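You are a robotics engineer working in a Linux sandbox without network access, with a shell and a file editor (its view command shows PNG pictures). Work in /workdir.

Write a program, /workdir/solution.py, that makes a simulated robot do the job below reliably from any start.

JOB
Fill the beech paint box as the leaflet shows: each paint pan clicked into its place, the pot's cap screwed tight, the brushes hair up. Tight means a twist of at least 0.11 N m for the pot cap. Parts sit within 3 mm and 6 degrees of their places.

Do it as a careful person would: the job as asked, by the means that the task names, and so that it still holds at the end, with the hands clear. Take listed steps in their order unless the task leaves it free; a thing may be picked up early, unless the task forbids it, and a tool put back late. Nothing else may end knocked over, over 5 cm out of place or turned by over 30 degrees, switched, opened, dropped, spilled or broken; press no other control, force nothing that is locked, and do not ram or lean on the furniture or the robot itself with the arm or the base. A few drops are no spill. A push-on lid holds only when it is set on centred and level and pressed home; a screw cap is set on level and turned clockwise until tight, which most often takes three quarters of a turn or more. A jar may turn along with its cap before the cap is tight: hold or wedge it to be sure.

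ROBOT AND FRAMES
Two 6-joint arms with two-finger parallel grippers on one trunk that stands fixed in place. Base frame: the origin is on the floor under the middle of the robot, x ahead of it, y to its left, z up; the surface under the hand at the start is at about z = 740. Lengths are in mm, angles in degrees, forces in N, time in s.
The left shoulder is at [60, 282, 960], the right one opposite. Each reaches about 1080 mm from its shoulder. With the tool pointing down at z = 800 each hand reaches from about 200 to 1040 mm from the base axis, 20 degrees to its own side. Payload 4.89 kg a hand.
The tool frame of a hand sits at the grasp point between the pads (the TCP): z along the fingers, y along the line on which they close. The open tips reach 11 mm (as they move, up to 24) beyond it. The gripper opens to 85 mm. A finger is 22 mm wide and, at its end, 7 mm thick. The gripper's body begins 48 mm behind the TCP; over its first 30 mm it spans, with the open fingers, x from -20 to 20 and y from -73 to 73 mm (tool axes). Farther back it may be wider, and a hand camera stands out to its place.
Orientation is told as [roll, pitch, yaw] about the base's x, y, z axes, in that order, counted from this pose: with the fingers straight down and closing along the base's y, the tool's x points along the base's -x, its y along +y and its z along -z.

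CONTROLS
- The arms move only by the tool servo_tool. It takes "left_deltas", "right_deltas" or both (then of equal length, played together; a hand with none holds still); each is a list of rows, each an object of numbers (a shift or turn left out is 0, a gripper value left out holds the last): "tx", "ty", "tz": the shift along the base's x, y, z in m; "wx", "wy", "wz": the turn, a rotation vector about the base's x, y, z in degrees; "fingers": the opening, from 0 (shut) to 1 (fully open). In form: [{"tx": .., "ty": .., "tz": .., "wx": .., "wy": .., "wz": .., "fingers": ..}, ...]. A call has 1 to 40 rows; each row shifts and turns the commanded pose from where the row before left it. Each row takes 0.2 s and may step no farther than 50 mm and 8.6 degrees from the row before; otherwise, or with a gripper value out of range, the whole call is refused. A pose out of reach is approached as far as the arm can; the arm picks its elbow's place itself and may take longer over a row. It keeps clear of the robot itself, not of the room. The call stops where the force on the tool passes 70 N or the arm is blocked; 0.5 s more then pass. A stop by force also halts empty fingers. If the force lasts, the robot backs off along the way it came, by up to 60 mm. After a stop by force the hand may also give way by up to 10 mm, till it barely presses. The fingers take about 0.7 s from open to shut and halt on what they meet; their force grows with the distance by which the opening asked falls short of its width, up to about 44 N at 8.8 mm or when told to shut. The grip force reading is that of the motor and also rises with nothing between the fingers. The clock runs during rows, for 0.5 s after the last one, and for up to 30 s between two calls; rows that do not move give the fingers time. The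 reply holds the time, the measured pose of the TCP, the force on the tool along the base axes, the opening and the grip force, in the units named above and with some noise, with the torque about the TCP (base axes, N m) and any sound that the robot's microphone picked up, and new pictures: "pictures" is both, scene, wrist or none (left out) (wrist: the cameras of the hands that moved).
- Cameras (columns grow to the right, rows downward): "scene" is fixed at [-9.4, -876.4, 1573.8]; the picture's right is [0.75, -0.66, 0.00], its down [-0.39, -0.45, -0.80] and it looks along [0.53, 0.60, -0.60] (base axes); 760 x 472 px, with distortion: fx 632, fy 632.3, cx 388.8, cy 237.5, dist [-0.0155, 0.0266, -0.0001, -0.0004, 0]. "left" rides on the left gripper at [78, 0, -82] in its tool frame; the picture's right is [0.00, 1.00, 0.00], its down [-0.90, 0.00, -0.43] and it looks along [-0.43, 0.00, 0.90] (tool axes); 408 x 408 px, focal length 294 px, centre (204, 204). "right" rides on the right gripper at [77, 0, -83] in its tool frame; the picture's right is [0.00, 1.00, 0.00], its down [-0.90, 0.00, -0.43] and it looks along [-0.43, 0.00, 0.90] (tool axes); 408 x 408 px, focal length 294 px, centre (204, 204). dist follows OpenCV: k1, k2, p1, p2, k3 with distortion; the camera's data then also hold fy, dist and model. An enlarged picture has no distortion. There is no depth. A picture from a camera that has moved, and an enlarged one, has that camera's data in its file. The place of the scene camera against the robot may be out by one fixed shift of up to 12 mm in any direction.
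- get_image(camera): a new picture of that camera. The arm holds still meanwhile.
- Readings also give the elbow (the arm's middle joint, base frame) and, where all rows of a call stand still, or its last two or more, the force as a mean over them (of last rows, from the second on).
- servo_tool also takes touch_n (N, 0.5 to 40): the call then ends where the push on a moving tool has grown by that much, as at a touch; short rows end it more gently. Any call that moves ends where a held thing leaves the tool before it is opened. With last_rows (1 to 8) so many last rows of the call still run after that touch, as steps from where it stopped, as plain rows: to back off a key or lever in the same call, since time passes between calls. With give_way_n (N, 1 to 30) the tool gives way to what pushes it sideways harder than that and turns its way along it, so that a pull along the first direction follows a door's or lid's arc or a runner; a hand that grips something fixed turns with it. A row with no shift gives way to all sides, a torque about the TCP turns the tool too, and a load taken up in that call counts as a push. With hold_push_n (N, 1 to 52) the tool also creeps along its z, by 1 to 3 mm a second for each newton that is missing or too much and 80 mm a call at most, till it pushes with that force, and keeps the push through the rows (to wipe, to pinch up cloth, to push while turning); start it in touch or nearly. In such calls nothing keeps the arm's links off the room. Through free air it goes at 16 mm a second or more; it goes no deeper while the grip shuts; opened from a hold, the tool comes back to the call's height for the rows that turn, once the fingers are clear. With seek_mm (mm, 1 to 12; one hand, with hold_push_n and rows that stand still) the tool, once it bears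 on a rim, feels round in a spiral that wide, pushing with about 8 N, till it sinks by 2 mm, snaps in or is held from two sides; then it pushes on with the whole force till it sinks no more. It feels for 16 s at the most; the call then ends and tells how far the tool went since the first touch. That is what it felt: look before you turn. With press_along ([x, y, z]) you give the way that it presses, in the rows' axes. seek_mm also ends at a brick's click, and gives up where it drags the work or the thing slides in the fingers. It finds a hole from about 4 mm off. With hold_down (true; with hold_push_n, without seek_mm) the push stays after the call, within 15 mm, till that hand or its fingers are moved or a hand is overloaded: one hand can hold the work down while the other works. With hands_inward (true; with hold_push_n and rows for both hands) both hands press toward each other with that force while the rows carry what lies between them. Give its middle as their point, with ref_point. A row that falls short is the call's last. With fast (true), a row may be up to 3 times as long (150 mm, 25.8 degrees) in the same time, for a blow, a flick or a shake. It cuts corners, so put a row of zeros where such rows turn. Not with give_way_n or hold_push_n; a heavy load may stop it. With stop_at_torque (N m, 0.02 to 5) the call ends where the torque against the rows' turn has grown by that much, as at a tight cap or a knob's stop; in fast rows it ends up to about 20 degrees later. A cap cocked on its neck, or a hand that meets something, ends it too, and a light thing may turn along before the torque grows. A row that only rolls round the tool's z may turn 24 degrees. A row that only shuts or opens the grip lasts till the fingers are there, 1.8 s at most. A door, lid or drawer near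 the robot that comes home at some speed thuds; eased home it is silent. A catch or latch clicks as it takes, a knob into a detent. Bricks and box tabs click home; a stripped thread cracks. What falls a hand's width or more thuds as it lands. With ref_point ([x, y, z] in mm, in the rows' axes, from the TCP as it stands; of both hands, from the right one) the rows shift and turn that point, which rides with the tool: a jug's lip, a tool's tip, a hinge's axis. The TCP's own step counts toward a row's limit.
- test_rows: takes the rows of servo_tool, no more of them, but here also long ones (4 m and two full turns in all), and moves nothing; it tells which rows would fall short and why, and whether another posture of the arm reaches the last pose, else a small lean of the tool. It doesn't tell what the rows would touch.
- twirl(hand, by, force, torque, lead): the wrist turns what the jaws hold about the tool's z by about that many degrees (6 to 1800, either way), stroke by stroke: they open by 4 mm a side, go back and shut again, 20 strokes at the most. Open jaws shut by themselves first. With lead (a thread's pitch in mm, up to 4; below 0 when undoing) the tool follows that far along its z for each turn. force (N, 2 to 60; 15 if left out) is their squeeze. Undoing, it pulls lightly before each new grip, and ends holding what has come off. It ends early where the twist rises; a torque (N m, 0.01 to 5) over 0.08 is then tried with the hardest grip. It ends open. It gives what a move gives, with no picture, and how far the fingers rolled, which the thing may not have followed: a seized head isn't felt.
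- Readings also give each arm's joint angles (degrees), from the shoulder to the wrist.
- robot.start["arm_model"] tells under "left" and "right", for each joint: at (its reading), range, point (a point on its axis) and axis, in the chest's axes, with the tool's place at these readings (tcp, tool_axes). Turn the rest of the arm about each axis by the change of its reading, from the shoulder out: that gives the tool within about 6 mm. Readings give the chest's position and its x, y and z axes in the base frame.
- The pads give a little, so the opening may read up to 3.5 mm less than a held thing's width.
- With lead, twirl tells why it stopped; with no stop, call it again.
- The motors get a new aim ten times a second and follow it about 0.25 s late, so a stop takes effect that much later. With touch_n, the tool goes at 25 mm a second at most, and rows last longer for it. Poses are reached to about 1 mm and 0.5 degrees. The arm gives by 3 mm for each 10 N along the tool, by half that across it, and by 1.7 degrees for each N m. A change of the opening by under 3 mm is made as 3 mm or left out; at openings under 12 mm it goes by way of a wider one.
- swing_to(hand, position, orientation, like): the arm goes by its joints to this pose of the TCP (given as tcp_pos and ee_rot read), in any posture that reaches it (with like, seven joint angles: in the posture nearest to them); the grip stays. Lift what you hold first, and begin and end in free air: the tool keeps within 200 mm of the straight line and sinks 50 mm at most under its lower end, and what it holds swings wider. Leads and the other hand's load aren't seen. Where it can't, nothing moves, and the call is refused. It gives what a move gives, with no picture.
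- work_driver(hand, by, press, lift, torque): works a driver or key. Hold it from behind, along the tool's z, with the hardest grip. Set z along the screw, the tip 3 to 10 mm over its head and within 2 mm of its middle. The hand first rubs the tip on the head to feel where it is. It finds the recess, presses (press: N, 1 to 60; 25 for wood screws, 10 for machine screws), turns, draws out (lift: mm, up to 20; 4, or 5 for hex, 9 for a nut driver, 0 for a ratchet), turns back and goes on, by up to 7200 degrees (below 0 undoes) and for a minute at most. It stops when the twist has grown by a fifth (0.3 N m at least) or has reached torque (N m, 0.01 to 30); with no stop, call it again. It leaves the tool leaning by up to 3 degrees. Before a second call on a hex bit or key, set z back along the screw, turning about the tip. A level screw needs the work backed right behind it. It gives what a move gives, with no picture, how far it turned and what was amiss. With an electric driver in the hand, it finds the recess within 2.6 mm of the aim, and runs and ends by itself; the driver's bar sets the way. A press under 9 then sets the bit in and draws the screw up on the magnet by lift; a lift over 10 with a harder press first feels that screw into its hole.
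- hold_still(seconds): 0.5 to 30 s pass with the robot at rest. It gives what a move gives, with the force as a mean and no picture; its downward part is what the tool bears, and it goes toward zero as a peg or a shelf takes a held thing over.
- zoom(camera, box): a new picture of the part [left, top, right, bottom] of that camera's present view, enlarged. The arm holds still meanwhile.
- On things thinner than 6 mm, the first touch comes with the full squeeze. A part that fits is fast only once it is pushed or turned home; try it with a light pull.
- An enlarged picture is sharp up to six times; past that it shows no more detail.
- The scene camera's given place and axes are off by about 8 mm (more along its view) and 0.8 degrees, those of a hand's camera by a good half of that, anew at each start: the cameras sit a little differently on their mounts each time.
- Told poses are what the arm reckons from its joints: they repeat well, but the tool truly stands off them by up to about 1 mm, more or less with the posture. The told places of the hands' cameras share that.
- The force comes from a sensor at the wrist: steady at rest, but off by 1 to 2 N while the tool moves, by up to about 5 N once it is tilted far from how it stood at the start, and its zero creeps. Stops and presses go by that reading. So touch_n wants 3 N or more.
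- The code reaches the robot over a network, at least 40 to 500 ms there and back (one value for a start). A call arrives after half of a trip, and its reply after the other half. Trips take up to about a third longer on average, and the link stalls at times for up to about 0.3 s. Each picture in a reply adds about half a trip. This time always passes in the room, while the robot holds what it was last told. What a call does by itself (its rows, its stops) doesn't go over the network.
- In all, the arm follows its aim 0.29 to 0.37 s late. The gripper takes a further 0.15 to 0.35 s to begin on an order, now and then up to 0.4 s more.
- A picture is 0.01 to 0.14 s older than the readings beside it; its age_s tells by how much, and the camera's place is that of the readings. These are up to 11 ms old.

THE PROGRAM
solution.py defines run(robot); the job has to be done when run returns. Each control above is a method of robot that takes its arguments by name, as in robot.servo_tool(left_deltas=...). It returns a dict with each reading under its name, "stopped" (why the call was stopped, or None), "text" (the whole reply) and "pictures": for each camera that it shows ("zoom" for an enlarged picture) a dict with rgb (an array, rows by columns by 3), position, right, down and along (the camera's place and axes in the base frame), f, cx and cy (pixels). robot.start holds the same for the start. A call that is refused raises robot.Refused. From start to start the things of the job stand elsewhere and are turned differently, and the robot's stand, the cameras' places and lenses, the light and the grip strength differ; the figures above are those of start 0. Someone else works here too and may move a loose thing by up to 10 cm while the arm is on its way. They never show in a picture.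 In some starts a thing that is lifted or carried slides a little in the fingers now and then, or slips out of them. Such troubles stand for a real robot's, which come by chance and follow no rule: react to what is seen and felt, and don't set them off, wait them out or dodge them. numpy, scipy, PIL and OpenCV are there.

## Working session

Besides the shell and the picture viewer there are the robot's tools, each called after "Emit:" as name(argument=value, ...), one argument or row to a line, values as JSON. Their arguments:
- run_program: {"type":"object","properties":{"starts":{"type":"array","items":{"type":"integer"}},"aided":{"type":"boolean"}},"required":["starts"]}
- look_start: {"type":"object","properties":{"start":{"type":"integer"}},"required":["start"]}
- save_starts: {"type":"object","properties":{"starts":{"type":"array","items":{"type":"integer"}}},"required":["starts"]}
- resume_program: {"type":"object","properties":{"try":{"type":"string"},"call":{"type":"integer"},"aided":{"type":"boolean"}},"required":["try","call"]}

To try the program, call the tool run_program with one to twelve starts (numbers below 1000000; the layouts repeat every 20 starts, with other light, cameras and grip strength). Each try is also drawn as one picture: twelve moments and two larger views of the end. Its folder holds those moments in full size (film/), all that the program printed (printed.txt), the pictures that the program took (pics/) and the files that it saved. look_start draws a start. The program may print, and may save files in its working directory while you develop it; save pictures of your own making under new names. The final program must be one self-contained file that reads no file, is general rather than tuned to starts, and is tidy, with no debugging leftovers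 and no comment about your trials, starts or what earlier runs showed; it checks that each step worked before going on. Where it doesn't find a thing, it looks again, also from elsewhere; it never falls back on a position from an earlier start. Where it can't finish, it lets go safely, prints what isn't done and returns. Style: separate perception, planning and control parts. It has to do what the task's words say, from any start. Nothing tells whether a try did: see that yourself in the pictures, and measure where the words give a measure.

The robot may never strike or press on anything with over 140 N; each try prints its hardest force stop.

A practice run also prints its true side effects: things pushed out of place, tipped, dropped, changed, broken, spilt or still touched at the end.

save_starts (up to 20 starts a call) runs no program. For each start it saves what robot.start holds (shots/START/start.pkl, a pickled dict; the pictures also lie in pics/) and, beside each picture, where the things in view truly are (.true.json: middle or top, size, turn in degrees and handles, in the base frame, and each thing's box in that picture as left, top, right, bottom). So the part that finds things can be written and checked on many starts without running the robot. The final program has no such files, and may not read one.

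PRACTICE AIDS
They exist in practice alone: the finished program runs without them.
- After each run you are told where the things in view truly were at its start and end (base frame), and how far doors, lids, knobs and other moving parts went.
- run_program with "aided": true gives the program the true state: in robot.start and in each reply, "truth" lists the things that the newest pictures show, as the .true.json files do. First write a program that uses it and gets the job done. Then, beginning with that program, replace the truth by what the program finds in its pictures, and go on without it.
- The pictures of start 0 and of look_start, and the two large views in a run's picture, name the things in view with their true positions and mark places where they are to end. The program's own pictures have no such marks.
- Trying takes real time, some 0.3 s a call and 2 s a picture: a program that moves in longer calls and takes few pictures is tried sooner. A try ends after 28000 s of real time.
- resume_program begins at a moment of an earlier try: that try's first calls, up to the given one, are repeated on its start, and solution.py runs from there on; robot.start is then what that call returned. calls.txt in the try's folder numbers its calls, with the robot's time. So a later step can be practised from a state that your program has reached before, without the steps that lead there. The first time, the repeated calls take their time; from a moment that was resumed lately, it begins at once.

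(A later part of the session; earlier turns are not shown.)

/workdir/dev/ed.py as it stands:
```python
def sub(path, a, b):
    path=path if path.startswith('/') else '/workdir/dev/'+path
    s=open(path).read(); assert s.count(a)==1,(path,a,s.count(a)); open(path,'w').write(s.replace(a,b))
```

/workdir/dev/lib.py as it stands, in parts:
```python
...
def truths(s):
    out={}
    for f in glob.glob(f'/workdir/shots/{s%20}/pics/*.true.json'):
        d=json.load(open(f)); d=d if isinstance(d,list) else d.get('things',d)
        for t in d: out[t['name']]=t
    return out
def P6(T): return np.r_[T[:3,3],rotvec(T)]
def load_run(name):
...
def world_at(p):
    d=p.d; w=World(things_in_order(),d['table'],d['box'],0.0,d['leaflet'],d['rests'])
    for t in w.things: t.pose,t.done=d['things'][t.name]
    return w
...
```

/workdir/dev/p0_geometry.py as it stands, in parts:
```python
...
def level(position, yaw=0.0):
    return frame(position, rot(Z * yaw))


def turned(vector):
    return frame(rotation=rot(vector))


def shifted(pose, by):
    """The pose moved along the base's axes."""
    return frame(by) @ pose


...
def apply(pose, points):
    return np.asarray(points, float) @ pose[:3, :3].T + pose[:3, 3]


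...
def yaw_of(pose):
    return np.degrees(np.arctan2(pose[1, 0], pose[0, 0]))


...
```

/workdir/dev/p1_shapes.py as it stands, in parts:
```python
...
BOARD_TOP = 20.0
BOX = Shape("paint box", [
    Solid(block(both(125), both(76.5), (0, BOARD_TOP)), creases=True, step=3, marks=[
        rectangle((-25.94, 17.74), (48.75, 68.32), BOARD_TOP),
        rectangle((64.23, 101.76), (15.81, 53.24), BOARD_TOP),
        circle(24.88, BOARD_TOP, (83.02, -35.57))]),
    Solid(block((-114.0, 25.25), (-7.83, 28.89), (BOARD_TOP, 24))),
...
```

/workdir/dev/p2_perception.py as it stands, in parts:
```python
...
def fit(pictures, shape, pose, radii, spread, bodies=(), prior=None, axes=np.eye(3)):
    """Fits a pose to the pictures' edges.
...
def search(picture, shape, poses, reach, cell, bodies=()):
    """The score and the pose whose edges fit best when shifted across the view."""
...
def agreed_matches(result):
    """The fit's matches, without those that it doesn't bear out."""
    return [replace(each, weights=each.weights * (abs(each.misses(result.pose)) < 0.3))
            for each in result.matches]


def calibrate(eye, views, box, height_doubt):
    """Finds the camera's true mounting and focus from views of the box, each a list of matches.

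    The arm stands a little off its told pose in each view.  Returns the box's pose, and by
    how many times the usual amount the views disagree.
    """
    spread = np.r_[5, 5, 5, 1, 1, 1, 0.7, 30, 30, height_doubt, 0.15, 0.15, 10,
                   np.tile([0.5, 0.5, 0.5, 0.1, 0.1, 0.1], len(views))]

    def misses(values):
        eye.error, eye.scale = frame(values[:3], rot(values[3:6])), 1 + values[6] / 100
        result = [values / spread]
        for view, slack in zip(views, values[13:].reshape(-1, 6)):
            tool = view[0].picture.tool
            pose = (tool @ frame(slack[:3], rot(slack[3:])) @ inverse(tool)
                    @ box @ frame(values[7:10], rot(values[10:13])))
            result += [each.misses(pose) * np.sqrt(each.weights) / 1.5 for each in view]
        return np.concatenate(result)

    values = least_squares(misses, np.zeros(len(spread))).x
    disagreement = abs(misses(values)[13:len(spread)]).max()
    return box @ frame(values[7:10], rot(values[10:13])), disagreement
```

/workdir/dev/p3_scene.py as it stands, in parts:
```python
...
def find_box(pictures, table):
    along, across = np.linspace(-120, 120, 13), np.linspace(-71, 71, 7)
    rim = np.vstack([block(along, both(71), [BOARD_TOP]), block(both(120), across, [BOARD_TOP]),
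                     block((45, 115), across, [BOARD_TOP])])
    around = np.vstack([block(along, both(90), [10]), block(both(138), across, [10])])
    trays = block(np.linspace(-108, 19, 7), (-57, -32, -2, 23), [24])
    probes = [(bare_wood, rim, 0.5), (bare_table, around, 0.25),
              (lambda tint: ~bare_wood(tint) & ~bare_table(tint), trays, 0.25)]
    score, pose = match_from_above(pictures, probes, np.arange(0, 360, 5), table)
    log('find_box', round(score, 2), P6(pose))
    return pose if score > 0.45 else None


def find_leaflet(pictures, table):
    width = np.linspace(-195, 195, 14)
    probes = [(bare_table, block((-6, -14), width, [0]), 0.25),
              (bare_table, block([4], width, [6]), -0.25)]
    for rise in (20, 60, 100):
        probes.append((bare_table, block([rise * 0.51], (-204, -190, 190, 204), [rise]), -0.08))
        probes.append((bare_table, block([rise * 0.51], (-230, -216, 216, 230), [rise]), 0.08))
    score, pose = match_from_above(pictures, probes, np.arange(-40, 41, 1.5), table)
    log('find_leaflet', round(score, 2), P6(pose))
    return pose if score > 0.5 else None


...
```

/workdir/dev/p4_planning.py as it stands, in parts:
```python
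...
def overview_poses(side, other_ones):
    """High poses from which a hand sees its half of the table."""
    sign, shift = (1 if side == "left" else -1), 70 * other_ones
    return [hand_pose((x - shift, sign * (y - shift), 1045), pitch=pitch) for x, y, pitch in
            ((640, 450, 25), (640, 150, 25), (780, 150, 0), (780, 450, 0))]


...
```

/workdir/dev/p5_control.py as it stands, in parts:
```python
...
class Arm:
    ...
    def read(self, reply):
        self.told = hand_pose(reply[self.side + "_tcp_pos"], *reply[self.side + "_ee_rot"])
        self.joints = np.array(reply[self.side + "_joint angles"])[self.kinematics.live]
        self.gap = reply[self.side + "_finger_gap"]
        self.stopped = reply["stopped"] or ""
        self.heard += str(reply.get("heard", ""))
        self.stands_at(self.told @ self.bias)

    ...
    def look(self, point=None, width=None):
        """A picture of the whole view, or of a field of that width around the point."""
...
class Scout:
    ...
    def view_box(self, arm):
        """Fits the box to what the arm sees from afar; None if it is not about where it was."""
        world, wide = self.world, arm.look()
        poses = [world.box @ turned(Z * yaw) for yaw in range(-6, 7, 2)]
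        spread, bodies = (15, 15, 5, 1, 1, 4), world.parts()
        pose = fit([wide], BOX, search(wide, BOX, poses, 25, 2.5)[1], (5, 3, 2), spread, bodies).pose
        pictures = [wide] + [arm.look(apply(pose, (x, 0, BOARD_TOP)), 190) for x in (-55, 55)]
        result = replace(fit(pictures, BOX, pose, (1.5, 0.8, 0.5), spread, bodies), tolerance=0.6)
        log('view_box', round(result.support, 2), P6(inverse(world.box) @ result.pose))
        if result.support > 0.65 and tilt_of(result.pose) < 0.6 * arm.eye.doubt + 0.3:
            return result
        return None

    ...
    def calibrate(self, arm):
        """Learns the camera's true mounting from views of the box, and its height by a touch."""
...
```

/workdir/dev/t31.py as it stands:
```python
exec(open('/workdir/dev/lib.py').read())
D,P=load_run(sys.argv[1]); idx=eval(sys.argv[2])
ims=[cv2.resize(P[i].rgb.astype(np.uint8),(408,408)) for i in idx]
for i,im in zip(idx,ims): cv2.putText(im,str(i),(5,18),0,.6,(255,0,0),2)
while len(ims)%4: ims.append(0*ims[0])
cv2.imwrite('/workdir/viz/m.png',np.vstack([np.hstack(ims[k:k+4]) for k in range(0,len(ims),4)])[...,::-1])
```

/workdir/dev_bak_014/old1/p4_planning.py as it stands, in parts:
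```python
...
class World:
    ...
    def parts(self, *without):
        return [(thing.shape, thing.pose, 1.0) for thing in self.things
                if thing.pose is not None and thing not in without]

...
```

```bash
cd /workdir; grep -h "find_box" runs/02[0-2]_*/log.txt | awk '{print $4}' | sort | uniq -c | tr '\n' ' '; cat > dev/e.py <<'EOF'
exec(open('dev/ed.py').read())
sub('p5_control.py','''        poses = [world.box @ turned(Z * yaw) for yaw in range(-6, 7, 2)]
        spread, bodies = (15, 15, 5, 1, 1, 4), world.parts()
        pose = fit([wide], BOX, search(wide, BOX, poses, 25, 2.5)[1], (5, 3, 2), spread, bodies).pose
        pictures = [wide] + [arm.look(apply(pose, (x, 0, BOARD_TOP)), 190) for x in (-55, 55)]
        result = replace(fit(pictures, BOX, pose, (1.5, 0.8, 0.5), spread, bodies), tolerance=0.6)
''','''        pose = box_from_afar(wide, world)
        pictures = [wide] + [arm.look(apply(pose, (x, 0, BOARD_TOP)), 190) for x in (-55, 55)]
        result = fit(pictures, BOX, pose, (1.5, 0.8, 0.5), (15, 15, 5, 1, 1, 4), world.parts())
        result.tolerance = 0.6
''')
sub('p3_scene.py','''def find_leaflet(''','''def box_from_afar(picture, world):
    """The box's pose in a picture; until the camera is calibrated, its distance is in doubt."""
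    steps = int(0.4 * picture.eye.doubt)
    poses = [shifted(world.box @ turned(Z * yaw), picture.pose[:3, 2] * 8 * step)
             for yaw in range(-6, 7, 2) for step in range(-steps, steps + 1)]
    pose = search(picture, BOX, poses, 30, 2.5)[1]
    return fit([picture], BOX, pose, (5, 4, 3, 2), (15, 15, 8, 1, 1, 4), world.parts()).pose


def find_leaflet(''')
sub('p2_perception.py','spread = np.r_[5, 5, 5, 1, 1, 1, 0.7,','spread = np.r_[4, 4, 8, 0.7, 0.7, 0.7, 0.7,')
sub('p4_planning.py','((640, 450, 25), (640, 150, 25),','((600, 450, 25), (600, 150, 25),')
sub('p3_scene.py','return pose if score > 0.45 else None','return pose if score > 0.4 else None')
EOF
python3 dev/e.py; cat > dev/t57.py <<'EOF'
exec(open('/workdir/dev/lib.py').read())
D,P=load_run('022_start17')
for ids in ((8,11,14,17,20),(57,60,63,66,69,72,75)):
  views=[]; eye=P[ids[0]].eye
  for i in ids:
    w=world_at(P[i]); t0=time.time(); pose=box_from_afar(P[i],w); t1=time.time()
    pics=[P[i],P[i+1],P[i+2]]
    for p in pics: p.eye=eye
    r=fit(pics,BOX,pose,(1.5,.8,.5),(15,15,5,1,1,4)); r.tolerance=.6
    print(P[i].d['side'],P6(r.pose),round(r.support,2),round(t1-t0,2)); views.append(agreed_matches(r))
  box,dis=calibrate(eye,views,level((*r.pose[:2,3],740),yaw_of(r.pose)),3.); print(P6(box),dis,P6(eye.error),eye.scale)
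xs=np.array([t['centre'] for s in range(20) for t in truths(s).values()]); print(xs.min(0),xs.max(0))
EOF
OMP_NUM_THREADS=1 python3 dev/t57.py
```

```text
      6 0.46       6 0.47       3 0.48       2 0.49      11 0.5       2 0.51       1 0.55       1 0.56       1 0.59       2 0.61       1 0.62       1 0.63       1 0.68       1 0.69       1 0.7       2 0.71 right [412.021 -37.465 757.896  -0.225  -0.777 -81.962] 0.97 0.22
right [413.311 -43.299 757.455  -0.682  -0.199 -81.928] 0.97 0.18
right [408.132 -46.169 757.33   -0.157   0.517 -81.949] 0.94 0.19
right [408.704 -27.501 753.179   0.36    0.309 -82.277] 0.99 0.18
right [405.267 -34.379 756.781   0.611   0.011 -81.914] 0.97 0.19
[408.564 -41.055 739.45   -0.009  -0.112 -81.996] 0.49420586346153633 [ 0.798  1.892 18.168 -0.595 -0.09  -0.093] 0.9987941711712408
right [412.366 -53.842 753.733  -0.345  -0.669 -82.07 ] 0.99 0.17
right [412.382 -37.119 758.019  -0.195  -0.774 -81.947] 0.98 0.18
right [413.369 -43.224 757.389  -0.664  -0.177 -81.96 ] 0.97 0.19
right [402.828 -46.433 756.506  -0.025   0.342 -81.941] 0.98 0.18
right [395.789 -36.738 753.189  -0.425   0.33  -82.299] 0.92 0.18
right [413.16  -42.001 757.748   0.694   0.244 -82.288] 0.97 0.19
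right [405.424 -34.278 756.83    0.673  -0.168 -81.993] 0.97 0.19
[408.616 -41.2   738.89    0.052  -0.148 -82.204] 0.8285648764543513 [ 0.651  1.867 19.072 -0.625 -0.069  0.099] 0.9977029994340759
[ 321. -518.  745.] [938. 610. 763.]
```

```bash
cd /workdir; grep -v "judge\|view_box\|stock" runs/022_start11/log.txt | awk '/checkpoint .* eraser/{f=1} f' | cut -c1-190 | head -110
```

```text
[535s p195] checkpoint 402 eraser
[535s p195] plan eraser right False [   0.01    0.     45.91   39.09 -175.69    0.  ] 0 [ 852.95 -127.58  748.2 ]
[553s p196] lying eraser 0.59 [-1.94 -0.58  0.15 -0.04  0.   -0.88]
[557s p196] drag from [817.7, -127.7, 779.8] [-0.1, 0.0, 119.8] F [0.5, 0.0, 0.7] M [-0.01, 0.03, 0.02] gap 0.0 23.3 | stopped in row 13 (right hand): the force on the tool changed by as mu 
[560s p196] drag to [851.7, -125.6, 778.3] [0.0, -0.1, 119.8] F [0.7, 0.1, -0.1] M [-0.01, 0.08, 0.01] gap 0.0 18.2 |  
[561s p196] find eraser [ 852.95 -127.58  759.6 ] 105
[569s p199] locate eraser evidence 130 [ 824.99 -128.38  746.21] up [ 0.01  0.04 -1.  ]
[587s p202] locate eraser evidence 109 [ 824.45 -127.85  748.79] up [ 0.   -0.02  1.  ]
[587s p202]    true [824.0, -128.0, 748.0] tilt 0 in box [272. 144.   8.] 
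[587s p202]    true [824.0, -128.0, 748.0] tilt 0 in box [272. 144.   8.] 
[587s p202] plan eraser right False [ -0.     0.    45.9  159.53  83.36  -0.  ] 0 [ 859.45 -127.85  748.79]
[603s p203] lying eraser 0.74 [-0.11  0.98  0.06 -0.05 -0.   -0.18]
[607s p203] drag from [824.2, -129.2, 779.8] [0.3, 0.1, -30.0] F [0.7, -0.3, 0.9] M [0.04, 0.05, 0.01] gap 0.0 25.3 | stopped in row 14 (right hand): the force on the tool changed by as mu 
[610s p203] drag to [860.2, -128.7, 777.4] [0.3, 0.1, -30.0] F [0.4, 0.0, 0.2] M [-0.01, 0.04, 0.01] gap 0.0 25.0 |  
[611s p203] find eraser [ 859.45 -127.85  759.6 ] 105
[620s p206] locate eraser evidence 118 [ 825.13 -128.49  746.55] up [ 0.01  0.03 -1.  ]
[637s p209] locate eraser evidence 98 [ 825.69 -128.09  746.97] up [ 0.02  0.02 -1.  ]
[637s p209]    true [825.0, -128.0, 748.0] tilt 0 in box [272. 145.   8.] 
[637s p209]    true [825.0, -128.0, 748.0] tilt 0 in box [272. 145.   8.] 
[637s p209] plan eraser right False [  18.96    0.    -13.79   68.88   -0.   -166.3 ] 18 [470.  150.  762.6]
[645s p210] lying eraser 0.64 [ 1.97  0.34 -0.59 -0.17 -0.3  -0.37]
[650s p210] gripped [826.3, -150.3, 769.4] [-0.3, 44.6, -85.5] F [-3.2, -0.5, 0.8] M [-0.03, -0.38, -0.28] gap 16.4 32.7 |  
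[650s p211] grip 0.29 92 [-0.51 -0.   -0.   -0.    0.   -0.  ] [  4.96  -0.28  23.48 -68.47  -0.   166.47]
[662s p211] set down [448.6, 150.6, 783.0] [0.3, -44.9, -0.4] F [1.6, 1.1, 3.6] M [-0.1, 0.46, -0.09] gap 16.4 33.2 | stopped in row 15 (right hand): the force on the tool changed by as mu 
[665s p211] plan eraser right False [  16.06    0.      8.    127.28    0.   -127.28] 18 [470.  150.  762.6]
[678s p212] lying eraser 0.76 [ 0.36  0.02 -1.38 -0.11  0.1   0.1 ]
[684s p212] gripped [468.3, 149.9, 781.2] [0.5, -0.2, -0.5] F [0.4, -0.3, 0.3] M [0.07, 0.03, 0.01] gap 16.4 32.4 |  
[684s p213] grip 0.27 76 [ 0.   -0.    0.52 -0.   -0.01  0.  ] [   7.54   -0.28   17.08  127.18    0.   -127.38]
[690s p213] set down [470.5, 149.8, 781.1] [0.0, -0.1, 0.0] F [1.3, -0.4, 0.6] M [0.1, 0.11, 0.01] gap 16.4 32.3 | stopped in row 15 (right hand): the force on the tool changed by as mu 
[693s p213] plan eraser right False [  16.06    0.      8.    127.28    0.   -127.28] 18 [470.  150.  762.6]
[705s p214] lying eraser 0.76 [ 0.31  0.15 -0.18  0.14  0.13  0.15]
[710s p214] gripped [470.5, 150.2, 780.8] [-0.1, -0.1, 0.0] F [1.2, 0.3, 0.6] M [-0.07, 0.16, 0.0] gap 16.4 32.8 |  
[710s p215] grip 0.43 75 [ 0.    0.   -0.22  0.   -0.01  0.  ] [   8.28   -0.28   16.13  127.19   -0.   -127.37]
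[717s p215] set down [469.9, 150.0, 780.7] [0.0, -0.1, 0.0] F [1.2, -0.4, 0.4] M [0.07, 0.14, 0.0] gap 16.4 32.9 | stopped in row 15 (right hand): the force on the tool changed by as mu 
[719s p215] plan eraser right False [  16.06    0.      8.    127.28    0.   -127.28] 18 [470.  150.  762.6]
[731s p216] lying eraser 0.75 [ 0.2  -0.05 -0.07  0.16  0.05  0.09]
[737s p216] gripped [469.9, 149.9, 781.8] [-0.1, -0.1, 0.0] F [0.8, -0.5, 0.7] M [0.1, 0.11, 0.01] gap 16.4 32.1 |  
[737s p217] grip 0.42 76 [ 0.   -0.    0.32  0.   -0.01  0.  ] [   7.98   -0.28   17.32 -127.21    0.    127.34]
[743s p217] set down [469.7, 150.4, 781.6] [0.1, -0.3, 0.1] F [0.5, 0.2, 0.7] M [0.01, 0.01, 0.02] gap 16.4 33.8 | stopped in row 15 (right hand): the force on the tool changed by as mu 
[746s p217] plan eraser right False [  16.06    0.      8.    127.28    0.   -127.28] 18 [470.  150.  762.6]
[758s p218] lying eraser 0.75 [ 0.23 -0.36  0.05  0.1   0.12  0.1 ]
[764s p218] gripped [469.9, 150.6, 780.6] [0.1, -0.2, 0.0] F [0.2, -0.3, -0.3] M [0.02, 0.05, 0.01] gap 16.4 32.3 |  
[764s p219] grip 0.46 77 [ 0.   -0.    0.21 -0.   -0.01 -0.  ] [   7.88   -0.28   16.22  127.13    0.   -127.43]
[770s p219] set down [469.9, 150.8, 780.7] [0.1, -0.2, 0.0] F [1.3, -0.5, 0.7] M [0.09, 0.13, 0.01] gap 16.4 33.0 | stopped in row 15 (right hand): the force on the tool changed by as mu 
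[773s p219] plan eraser right False [  16.06    0.      8.    127.28    0.   -127.28] 18 [470.  150.  762.6]
[785s p220] lying eraser 0.76 [ 0.26 -0.57 -0.02  0.08  0.15  0.13]
[791s p220] gripped [470.3, 152.0, 781.6] [-0.5, -0.1, 0.0] F [0.2, -0.4, 0.7] M [0.08, 0.0, 0.02] gap 16.4 33.0 |  
[791s p221] grip 0.4 76 [-0.    0.   -0.29 -0.    0.    0.  ] [   8.7    -0.28   17.07  127.17    0.   -127.39]
[797s p221] set down [470.2, 150.9, 781.7] [0.1, 0.2, 0.1] F [1.3, 0.2, 1.0] M [-0.01, 0.1, 0.01] gap 16.4 32.3 | stopped in row 15 (right hand): the force on the tool changed by as mu 
[800s p221] plan eraser right False [  16.06    0.      8.    127.28    0.   -127.28] 18 [470.  150.  762.6]
[811s p222] lying eraser 0.76 [ 0.22 -0.31 -0.15 -0.01  0.15  0.08]
[817s p222] gripped [469.5, 151.4, 780.8] [0.0, 0.2, -0.3] F [1.2, 0.1, 0.7] M [-0.03, 0.18, 0.0] gap 16.4 32.6 |  
[817s p223] grip 0.45 76 [ 0.   -0.    0.14  0.   -0.01 -0.  ] [   7.76   -0.28   16.23 -127.49   -0.    127.07]
[823s p223] set down [470.1, 149.6, 780.5] [0.0, 0.1, -0.3] F [1.2, 0.2, 1.0] M [0.01, 0.1, 0.01] gap 16.4 32.8 | stopped in row 15 (right hand): the force on the tool changed by as mu 
[826s p223] plan eraser right False [  16.06    0.      8.    127.28    0.   -127.28] 18 [470.  150.  762.6]
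[838s p224] lying eraser 0.75 [ 0.3  -0.22 -0.14 -0.26  0.02  0.16]
[844s p224] gripped [469.9, 150.0, 780.9] [0.0, 0.2, -0.3] F [1.1, -0.6, -0.1] M [0.09, 0.13, -0.01] gap 16.4 33.0 |  
[844s p225] grip 0.45 76 [-0.   -0.   -0.22  0.    0.01 -0.  ] [   7.99   -0.28   16.25 -127.51    0.    127.04]
[850s p225] set down [470.0, 150.7, 781.0] [0.0, 0.2, 0.2] F [1.4, 0.5, 0.7] M [-0.02, 0.12, 0.02] gap 16.4 33.3 | stopped in row 15 (right hand): the force on the tool changed by as mu 
[853s p225] plan eraser right False [  16.06    0.      8.    127.28    0.   -127.28] 18 [470.  150.  762.6]
[863s p226] lying eraser 0.75 [ 0.46 -0.24  0.16  0.18  0.1   0.07]
[869s p226] gripped [470.1, 149.9, 780.8] [0.0, 0.2, 0.2] F [0.8, -0.5, -0.1] M [0.07, 0.11, 0.01] gap 16.4 32.4 |  
[869s p227] grip 0.47 76 [ 0.    0.    0.23  0.   -0.02 -0.  ] [   7.53   -0.28   16.53 -127.52   -0.    127.04]
[876s p227] set down [469.0, 150.4, 780.7] [0.0, 0.2, 0.2] F [1.2, -0.6, 0.6] M [0.11, 0.09, 0.01] gap 16.4 32.5 | stopped in row 15 (right hand): the force on the tool changed by as mu 
[878s p227] plan eraser right False [  16.06    0.      8.    127.28    0.   -127.28] 18 [470.  150.  762.6]
[888s p228] lying eraser 0.76 [ 0.44 -0.06 -0.54  0.33  0.08  0.08]
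[894s p228] gripped [468.8, 150.5, 780.8] [-0.2, -0.4, 0.0] F [0.9, -0.1, -0.3] M [-0.02, 0.1, 0.02] gap 16.4 32.4 |  
[894s p229] grip 0.46 77 [ 0.   -0.   -0.09  0.   -0.01 -0.  ] [   8.02   -0.28   16.19 -126.9     0.    127.65]
[900s p229] set down [470.0, 150.7, 781.0] [0.3, -0.4, 0.0] F [0.6, 0.6, 0.3] M [-0.08, 0.05, 0.01] gap 16.4 33.2 | stopped in row 15 (right hand): the force on the tool changed by as mu 
[902s p229] plan eraser right False [  16.06    0.      8.    127.28    0.   -127.28] 18 [470.  150.  762.6]
[912s p230] lying eraser 0.76 [ 0.36 -0.12 -0.09 -0.04  0.12  0.06]
[917s p230] gripped [470.1, 150.9, 780.7] [-0.2, -0.3, 0.0] F [0.7, -0.4, 0.1] M [0.05, 0.08, 0.02] gap 16.4 32.6 |  
[917s p231] grip 0.45 77 [ 0.    0.    0.    0.   -0.01  0.  ] [   8.25   -0.28   16.24 -127.01    0.    127.54]
[924s p231] set down [469.8, 150.2, 780.8] [0.3, -0.4, 0.0] F [1.2, -0.6, 0.9] M [0.11, 0.13, 0.0] gap 16.4 33.3 | stopped in row 15 (right hand): the force on the tool changed by as mu 
[926s p231] plan eraser right False [  16.06    0.      8.    127.28    0.   -127.28] 18 [470.  150.  762.6]
[936s p232] lying eraser 0.76 [ 0.28 -0.19 -0.07 -0.01  0.17  0.1 ]
[942s p232] gripped [470.0, 150.3, 780.5] [0.3, -0.4, 0.0] F [0.5, -0.4, -0.1] M [0.03, 0.05, 0.0] gap 16.4 33.0 |  
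[942s p233] grip 0.45 76 [-0.    0.   -0.16  0.    0.   -0.  ] [   8.43   -0.28   15.82 -126.87    0.    127.69]
[948s p233] set down [470.9, 150.4, 780.6] [0.3, -0.4, 0.0] F [0.5, -1.1, 0.5] M [0.12, 0.07, 0.01] gap 16.4 32.9 | stopped in row 15 (right hand): the force on the tool changed by as mu 
[951s p233] plan eraser right False [  16.06    0.      8.    127.28    0.   -127.28] 18 [470.  150.  762.6]
[963s p234] lying eraser 0.75 [ 0.28 -0.26  0.44 -0.04  0.05  0.09]
[968s p234] gripped [470.5, 150.6, 781.0] [0.3, 0.1, -0.5] F [1.5, 0.0, 0.4] M [-0.04, 0.19, 0.0] gap 16.4 32.1 |  
[968s p235] grip 0.28 77 [ 0.   -0.    0.72  0.   -0.   -0.  ] [   7.05   -0.28   16.86 -127.43   -0.    127.13]
[975s p235] set down [469.9, 150.3, 780.9] [0.2, -0.4, 0.0] F [1.2, -0.3, 0.3] M [0.05, 0.12, 0.01] gap 16.4 32.7 | stopped in row 15 (right hand): the force on the tool changed by as mu 
[977s p235] plan eraser right False [  16.06    0.      8.    127.28    0.   -127.28] 18 [470.  150.  762.6]
[989s p236] lying eraser 0.75 [ 0.37 -0.22 -0.06  0.04  0.12  0.12]
[994s p236] gripped [470.3, 150.2, 780.3] [0.2, -0.3, 0.0] F [1.0, -0.5, -0.1] M [0.07, 0.13, 0.01] gap 16.4 32.9 |  
[994s p237] grip 0.43 75 [ 0.   -0.   -0.28  0.    0.   -0.  ] [   8.45   -0.28   15.72 -127.01   -0.    127.55]
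[1001s p237] set down [470.7, 150.4, 780.4] [-0.2, -0.3, 0.0] F [0.8, -0.5, 1.2] M [0.09, 0.05, 0.01] gap 16.4 32.8 | stopped in row 15 (right hand): the force on the tool changed by as mu 
[1004s p237] checkpoint 591 dish
[1004s p237] plan dish right True [  0.     0.    28.05   0.   180.     0.  ] 48 [625.77  40.76 763.69]
[1008s p238] lying dish 0.61 [ 0.48 -1.46  0.37  0.05 -0.13 -6.77]
[1014s p238] gripped [464.0, 40.5, 768.8] [-0.1, -0.4, -6.5] F [0.9, -0.7, -0.7] M [0.09, 0.09, -0.01] gap 48.0 32.9 |  
[1014s p239] grip 0.35 330 [ 0.82 -0.    0.   -0.   -0.01 -0.  ] [  -0.35   -0.28   27.75    0.   -179.57   -0.  ]
[1018s p240] load 0.34 1.21 [ 1.21 -0.   -0.   -0.    0.01  0.  ]
[1018s p241] box 0.98 1058 [ 1.52 -0.6   2.83 -0.03 -0.06 -0.07]
[1018s p241] TROUBLE dish it slid in the fingers
[1026s p241] set down [464.1, 39.7, 768.7] [0.0, -0.4, -6.7] F [0.7, 0.0, 0.6] M [-0.01, 0.12, 0.0] gap 48.0 33.0 | stopped in row 15 (right hand): the force on the tool changed by as mu 
[1031s p244] plan dish right True [  0.     0.    28.05   0.   180.     0.  ] 48 [625.71  37.68 765.1 ]
[1035s p245] lying dish 0.78 [-0.99 -0.29 -0.01  0.07 -0.03  6.34]
[1042s p245] gripped [463.1, 40.1, 771.3] [0.3, 0.0, 0.1] F [1.4, 0.0, -0.3] M [0.01, 0.17, 0.0] gap 48.0 32.4 |  
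[1042s p246] grip 0.77 331 [ 0.3  0.  -0.  -0.  -0.   0. ] [ -0.05  -0.28  27.69   0.   179.9    0.  ]
[1046s p247] load 0.67 0.04 [-0.04  0.   -0.   -0.    0.02 -0.  ]
[1046s p248] box 0.98 1042 [-1.44 -0.06  1.45 -0.06  0.03 -0.02]
[1048s p249] load 0.77 0.0 [ 0.    0.   -0.   -0.   -0.01  0.  ]
[1048s p250] box 0.97 841 [ 0.18  0.05  0.3   0.14  0.01 -0.04]
[1048s p250] miss [ 0.95  0.56  9.56 -0.09  0.26  0.  ]
[1051s p251] load 0.76 0.0 [-0.    0.   -0.   -0.   -0.01  0.  ]
[1051s p252] box 0.97 793 [-0.15 -0.06 -0.16  0.04  0.03  0.05]
[1051s p252] miss [-0.2   0.3   8.29 -0.13  0.28  0.  ]
```

```bash
cd /workdir; cat dev/t42.py | head -30; grep "find_leaflet\|stock" runs/022_start11/log.txt | head -24 | cut -c1-150;  OMP_NUM_THREADS=1 python3 dev/t31.py 022_start11 "[0,1,2,3,4,5,6,7]"
```

```text
import sys
_b=sys.argv; sys.argv=['x','[]','']; exec(open('/workdir/dev/t40.py').read()); sys.argv=_b
for seed in eval(sys.argv[1]):
    s,w,arms,t=sample_case(seed,sys.argv[2].split(',')); print(seed,where(w,t),solve(w,arms,t),where(w,t),flush=True)
[30s p8] find_leaflet 0.7 [752.  166.  740.    0.    0.    0.5]
[155s p66] find_leaflet 0.74 [752.  170.  741.6   0.    0.    0.5]
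[182s p89] stock yellow pan 0.77 1.7 [549.47 579.67 745.28]
[182s p89] stock orange pan 0.74 0.4 [770.97 572.45 745.46]
[182s p89] stock red pan 0.84 0.4 [510.99 466.97 745.47]
[182s p89] stock pink pan 0.78 0.7 [398.48  90.25 745.43]
[182s p89] stock purple pan 0.74 0.5 [492.77 304.03 745.32]
[182s p89] stock blue pan 0.81 0.5 [353.25 463.25 745.36]
[182s p89] stock teal pan 0.83 1.1 [611.43 459.05 745.59]
[182s p89] stock green pan 0.84 1.2 [642.21 306.77 745.52]
[182s p89] stock beige pan 0.75 0.2 [739.28 509.22 745.59]
[182s p89] stock brown pan 0.86 0.2 [582.06 391.21 745.78]
[182s p89] stock grey pan 0.8 0.4 [448.22 108.2  745.5 ]
[182s p89] stock black pan 0.82 0.2 [410.01 386.42 745.42]
[182s p89] stock eraser 0.73 0.2 [ 817.95 -127.58  748.2 ]
[182s p89] stock dish 0.77 0.1 [463.34  41.18 748.99]
[182s p89] stock pot 0.76 0.3 [480.74 -46.44 762.18]
[182s p89] stock cap 0.76 0.2 [618.19 -55.17 747.59]
[182s p89] stock red brush 0.75 0.7 [ 563.52 -160.25  756.11]
[182s p89] stock green brush 0.68 0.8 [ 609.62 -178.99  759.01]
[1493s p354] stock eraser 0.44 0.0 [469.24 162.6  750.93]
[1493s p354] stock red brush 0.78 0.6 [471.22   1.25 758.82]
[1803s p430] stock eraser 0.43 0.1 [469.68 161.66 750.95]
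[1803s p430] stock red brush 0.74 0.9 [486.16  -0.26 758.8 ]
```

View /workdir/viz/m.png

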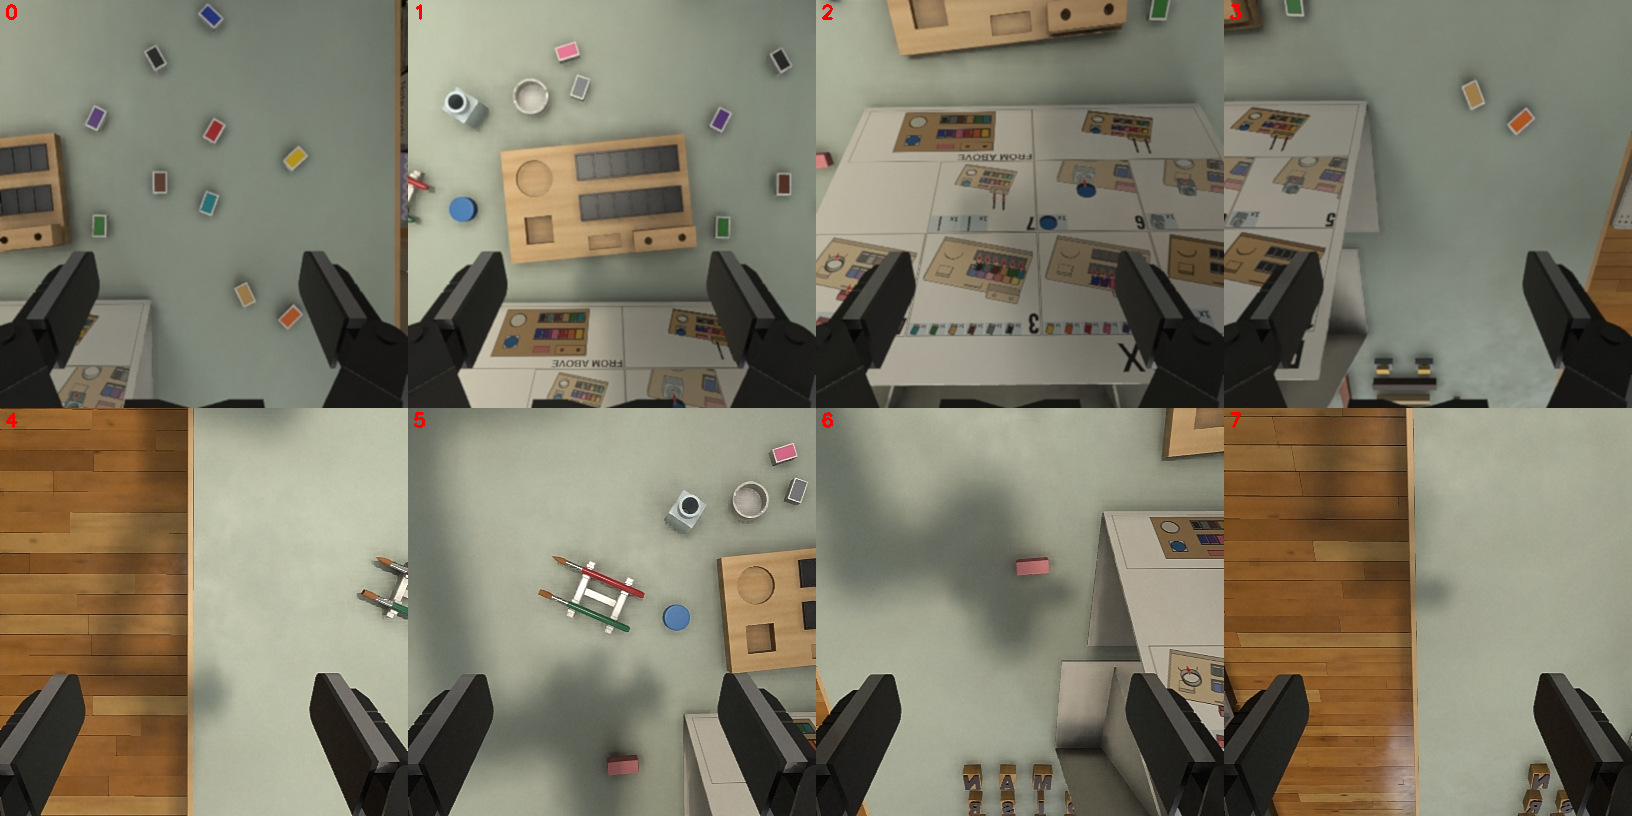

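```bash
cd /workdir; cat dev/t11.py; cat dev/t40.py; grep -n "TROUBLE\|find_box" runs/022_start11/log.txt | head -5;  grep -n "view_box\|calibrated\|touched" runs/022_start11/log.txt | head -24 | cut -c1-150
```

```text
exec(open('dev/lib.py').read())
class A:
    def __init__(s,st,side):
        s.side=side; s.kinematics=Kinematics(st,side); s.joints=s.kinematics.solve(parking_pose(side)); s.busy=False; s.eye=Eye(told_mount(st,side)); s.pose=parking_pose(side); s.barred=[]; s.wide=Picture(st['pictures'][side],s.eye,85)
LF={0:(892,-30,.5),1:(824,-186,.5),2:(756,-30,2),3:(732,30,-4),4:(752,-14,-1),5:(752,-34,-1),6:(748,138,.5),7:(748,114,2),8:(748,-174,-1),9:(848,94,.5)}
def mk(s,flip=0):
    st=load_start(s); tr=truths(s); arms=[A(st,'left'),A(st,'right')]
    for a,b in (arms,arms[::-1]): a.neighbour=parked_bodies(b); a.eye.doubt=1.5
    w=World(things_in_order()); b=tr['beech paint box']; w.box=level([*b['centre'][:2],740],b['yaw']); w.leaflet=level([*LF[s][:2],740],LF[s][2])
    for t in w.things:
        n={'eraser':'block eraser','dish':'mixing dish','pot':'square water pot','cap':'pot cap'}.get(t.name,t.name.replace(' pan',' paint pan').replace(' brush',' paintbrush'))
        if n not in tr: continue
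        d=tr[n]
        if 'brush' in n:
            yaw=(d['yaw']+90)%180-90-90+180*flip
            t.pose=t.shape.settled(t.shape.resting(-X,[*d['centre'][:2],751.5],yaw))
            w.brush_rests[n]=level([*t.pose[:2,3],740],yaw)
        else: t.pose=level([*d['centre'][:2],740],d['yaw'])
    return w,arms
def solve(w,arms,t):
    out=[]
    for k in range(5):
        t0=time.time(); m=Planner(w,arms,t).carry(); t1=time.time()
        if m is None: out.append(f'{t.name}:NONE t{t1-t0:.1f}'); break
        a=m.arm; p0=shifted(t.pose@m.hold,Z*HOVER); p1=shifted(m.goal@m.hold,Z*HOVER)
        pa=plan_path(w,a.kinematics,a.pose,a.joints,p0,m.opening,w.obstacles())
        out.append(f"{t.name.split()[0]}:{a.side[0]}{'' if m.home else '*'} w{m.width:.0f} l{angle_between(p0[:3,2],-Z):.0f}/{angle_between(p1[:3,2],-Z):.0f} v{Planner(w,arms,t).box_in_view(a,m.goal@m.hold,m.width):.0f} p{pa and len(pa)} t{t1-t0:.1f}")
        for o in arms:
            o.busy=o is a; o.pose=shifted(p1,Z*30) if o is a else parking_pose(o.side); o.joints=o.kinematics.solve(o.pose)
        t.pose=m.goal
        if m.home: t.done=True; break
    return out
if __name__=='__main__':
  for s in eval(sys.argv[1]):
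    for flip in (0,1):
        w,arms=mk(s,flip); out=[]
        for t in w.things:
            if t.base and t.base.pose is None: t.base.pose=w.home(t.base)
            if t.pose is None or (flip and not t.shape.slender): t.pose=w.home(t); t.done=True; continue
            o=solve(w,arms,t)
            if t.shape.slender or len(o)>1 or ' l0/0' not in o[0] or re.search(r' v[12]?\d\d ',o[0]): out+=o
        print(s,flip,' | '.join(out))
# random drop poses -> is there a plan?   t40.py seed count kinds
import sys
_a=sys.argv; sys.argv=['x','[]']; exec(open('/workdir/dev/t11.py').read().replace("'dev/lib.py'","'/workdir/dev/lib.py'")); sys.argv=_a
from scipy.optimize import minimize
def surf(shape):
    p=skin_of(shape.corners,2.5); d=np.min([s.distance(p) for s in shape.solids],0)
    return np.vstack([p[d<.3],shape.corners]) if not shape.slender else lathe(*[(4,z) for z in range(0,130,3)],count=8)
def drop_to(w,t,pose,pts,bodies):
    pose=t.shape.lowered(pose,w.table+75)
    for _ in range(40):
        d=w.distances(apply(pose,pts),bodies,80).min()
        if d<.1: break
        pose=shifted(pose,-Z*d)
    return pose
def sample_case(seed,kinds):
    rng=np.random.default_rng(seed); s=int(rng.integers(10)); w,arms=mk(s,0)
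    cand=[i for i,t in enumerate(w.things) if t.shape.kind.split()[-1] in kinds]; k=int(rng.choice(cand))
    for i,t in enumerate(w.things):
        t.lost=False
        if i<k: t.pose=w.home(t); t.done=True
    t=w.things[k]
    if t.pose is None: t.pose=level([rng.uniform(450,750),rng.uniform(-450,-200) if k>11 else rng.uniform(200,400),740])
    a,b=t.shape.middle(t.pose),t.shape.middle(w.home(t)); u=rng.uniform(0,1)
    c=a+(b-a)*u+np.r_[rng.normal(0,35,2),0]
    ups=RESTING_UPS[t.shape]; pr={4:[.45,.35,.15,.05],3:[.5,.3,.2],2:[.6,.4],1:[1]}[len(ups)]
    up=ups[rng.choice(len(ups),p=pr)]
    pose=t.shape.resting(up,[*c[:2],w.table],rng.uniform(0,360)); pts=surf(t.shape)
    bodies=[(s_,p_,0.) for s_,p_,_ in w.obstacles(t)]; local=apply(inverse(w.box),c)
    onbox=abs(local[0])<122 and abs(local[1])<73
    if not onbox and not t.shape.slender:
        free=lambda p: w.distances(apply(shifted(p,Z*.3),pts),bodies).min()>.1
        for r in range(0,120,1):
            f=[p for p in (shifted(pose,d) for d in circle(r,0,count=12)) if free(p)]
            if f: pose=f[0]; break
    else:
        m=t.shape.middle(pose)
        cost=lambda v: t.shape.middle(drop_to(w,t,swivelled(pose,m,np.r_[v,0]),pts,bodies))[2]+.002*norm(v)
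        v=minimize(cost,[0,0],method='Nelder-Mead',options=dict(initial_simplex=[[0,0],[6,0],[0,6]],maxfev=60)).x
        pose=drop_to(w,t,swivelled(pose,m,np.r_[v,0]),pts,bodies)
    t.pose=t.shape.settled(pose)
    return s,w,arms,t
def where(w,t):
    m=t.shape.middle(t.pose); return f"{t.name} box{apply(inverse(w.box),m).round()} leaf{apply(inverse(w.leaflet),m)[:2].round()} up{t.pose[2,:3].round(1)}"
if __name__=='__main__':
  bad=0; n=0
  for seed in eval(sys.argv[1]):
    s,w,arms,t=sample_case(seed,sys.argv[2].split(',')); d=where(w,t); t0=time.time(); o=solve(w,arms,t); n+=1
    if not t.done: bad+=1
    if not t.done or time.time()-t0>25: print(seed,'L',s,d,' | '.join(o),flush=True)
  print('bad',bad,'of',n)
1:[30s p8] find_box 0.71 [604. 134. 740.   0.   0. -85.]
15:[118s p47] find_box 0.69 [652. 126. 740.   0.   0. -85.]
358:[1018s p241] TROUBLE dish it slid in the fingers
403:[1094s p267] TROUBLE pot it does not go in
445:[1242s p288] TROUBLE cap it does not sit in its place
3:[36s p11] view_box 0.97 [-0.67 -1.41  8.94  0.6   0.22  0.64]
4:[42s p14] view_box 0.98 [ 4.89 -3.45  8.49 -0.02 -0.45  0.32]
5:[45s p17] view_box 0.99 [ 8.31 -2.01  6.9  -0.25 -0.2   0.76]
6:[49s p20] view_box 0.98 [-0.72 -7.71  5.95 -0.4   0.28  0.54]
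7:[53s p23] view_box 0.97 [ 2.75 -2.95  9.32  0.1   0.64  0.65]
8:[53s p23] calibrated right 0.4 [603.93 132.09 739.53   0.13   0.03 -84.55] [ 1.61 -1.42  8.37 -0.33  0.4   0.18]
9:[62s p24] touched 743.8954872299115 [603.01 131.69 742.92   0.14   0.03 -84.56] [ 1.26 -1.28  4.63 -0.33  0.4   0.19] middle -0.27779893957136736
10:[70s p27] view_box 0.18 [10.91 -4.74  5.81  1.09 -1.25 -1.81]
11:[74s p30] view_box 0.24 [  4.87  -6.69 -10.3   -0.17   0.48   0.87]
12:[78s p33] view_box 0.33 [14.2  -6.45 -8.82 -2.06 -1.26  0.51]
13:[82s p36] view_box 0.17 [ 6.38 -3.66  4.27 -0.56  1.43 -4.39]
14:[88s p39] view_box 0.24 [-4.35 30.05 17.49 -1.02 -0.45  0.37]
16:[125s p50] view_box 0.94 [-1.66 -4.02 -4.17  0.06 -0.1   1.35]
17:[129s p53] view_box 0.9 [-4.56 -0.76 -4.47  0.15 -0.06  1.2 ]
18:[134s p56] view_box 0.89 [ 2.99  0.73 -4.46  0.13 -0.07  1.28]
19:[138s p59] view_box 0.95 [ 1.9   0.34 -4.7   0.02  0.02  1.24]
20:[142s p62] view_box 0.95 [-3.35  0.86 -5.04  0.1   0.09  1.32]
21:[145s p65] view_box 0.88 [-2.28  4.24 -3.6  -0.09 -0.08  1.19]
22:[145s p65] calibrated left 0.7 [651.84 127.25 740.4    0.03  -0.06 -83.81] [ 2.2   1.97 -4.47  0.07 -0.04  0.08]
23:[155s p66] touched 740.1993128536764 [651.84 127.24 740.28   0.03  -0.06 -83.81] [ 2.21  1.96 -4.35  0.07 -0.04  0.08] middle -0.02505936044364876
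360:[1031s p244] view_box 0.97 [ 1.59  0.28 -0.8   0.15  0.14  0.04]
405:[1107s p270] view_box 0.95 [-0.89 -0.46 -0.79  0.11  0.11  0.06]
446:[1246s p291] view_box 0.97 [-0.22  0.52 -0.69  0.01  0.18  0.07]
459:[1291s p301] view_box 0.9 [ 2.33  2.24  0.82  0.06 -0.09 -0.13]
```

```bash
cd /workdir; for f in runs/0{14,15,16,17,19,20,21,22}_*/log.txt; do s=$(echo $f | sed 's/.*start//; s/\/.*//'); l=$(grep find_leaflet $f | tail -1 | sed 's/.*\[//; s/\]//' | awk '{print $1","$2","$6}'); [ -n "$l" ] && echo "$((s%20)):($l),"; done | sort -n -u -t: -k1,1 | tr -d '\n'; echo; for f in runs/0{14,15,16,19,21,22}_*/log.txt; do grep "calibrated\|touched" $f | awk '/calibrated/{gsub(/[][]/," "); z=$8} /touched/{gsub(/[][]/," "); printf "%.1f/%.1f ", z-740, $4-740}'; done
```

```text
0:(892.,-30.,-1.),1:(832.,-178.,-1.),2:(756.,-30.,2.),3:(732.,26.,-2.5),4:(752.,-18.,-1.),5:(756.,-34.,0.5),6:(748.,138.,0.5),7:(748.,110.,2.),8:(748.,-178.,0.5),9:(848.,90.,0.5),10:(824.,86.,-8.5),11:(536.,22.,5.),12:(808.,74.,0.5),13:(852.,-98.,0.5),14:(896.,42.,0.5),15:(892.,-62.,2.),16:(812.,146.,0.5),17:(752.,-46.,0.5),18:(808.,18.,-1.),19:(860.,86.,0.5),
-1.0/-0.5 0.5/-0.1 -0.3/0.2 0.1/-0.0 -0.6/-0.3 0.5/-0.3 -0.7/-1.0 -0.3/-1.1 -0.9/-0.6 0.5/-0.5 -0.7/-0.6 -0.3/-1.0 -1.2/-0.4 0.7/-1.0 -1.4/-0.5 0.8/-0.1 -0.5/0.8 1.1/-0.4 -0.9/-0.4 0.9/0.4 -1.0/-0.1 1.0/0.1 -0.5/0.7 0.6/0.3 -0.4/0.0 0.4/-0.3 -0.6/0.1 0.8/-0.3 -0.5/3.9 0.4/0.2 -0.8/-0.0 0.2/-0.2 -0.9/-0.4 0.1/-0.6 -0.4/-0.6 0.6/-0.4 -0.8/-0.4 0.6/0.0 -1.9/0.2 0.4/0.4 -0.6/-0.4 0.6/-0.6 
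```

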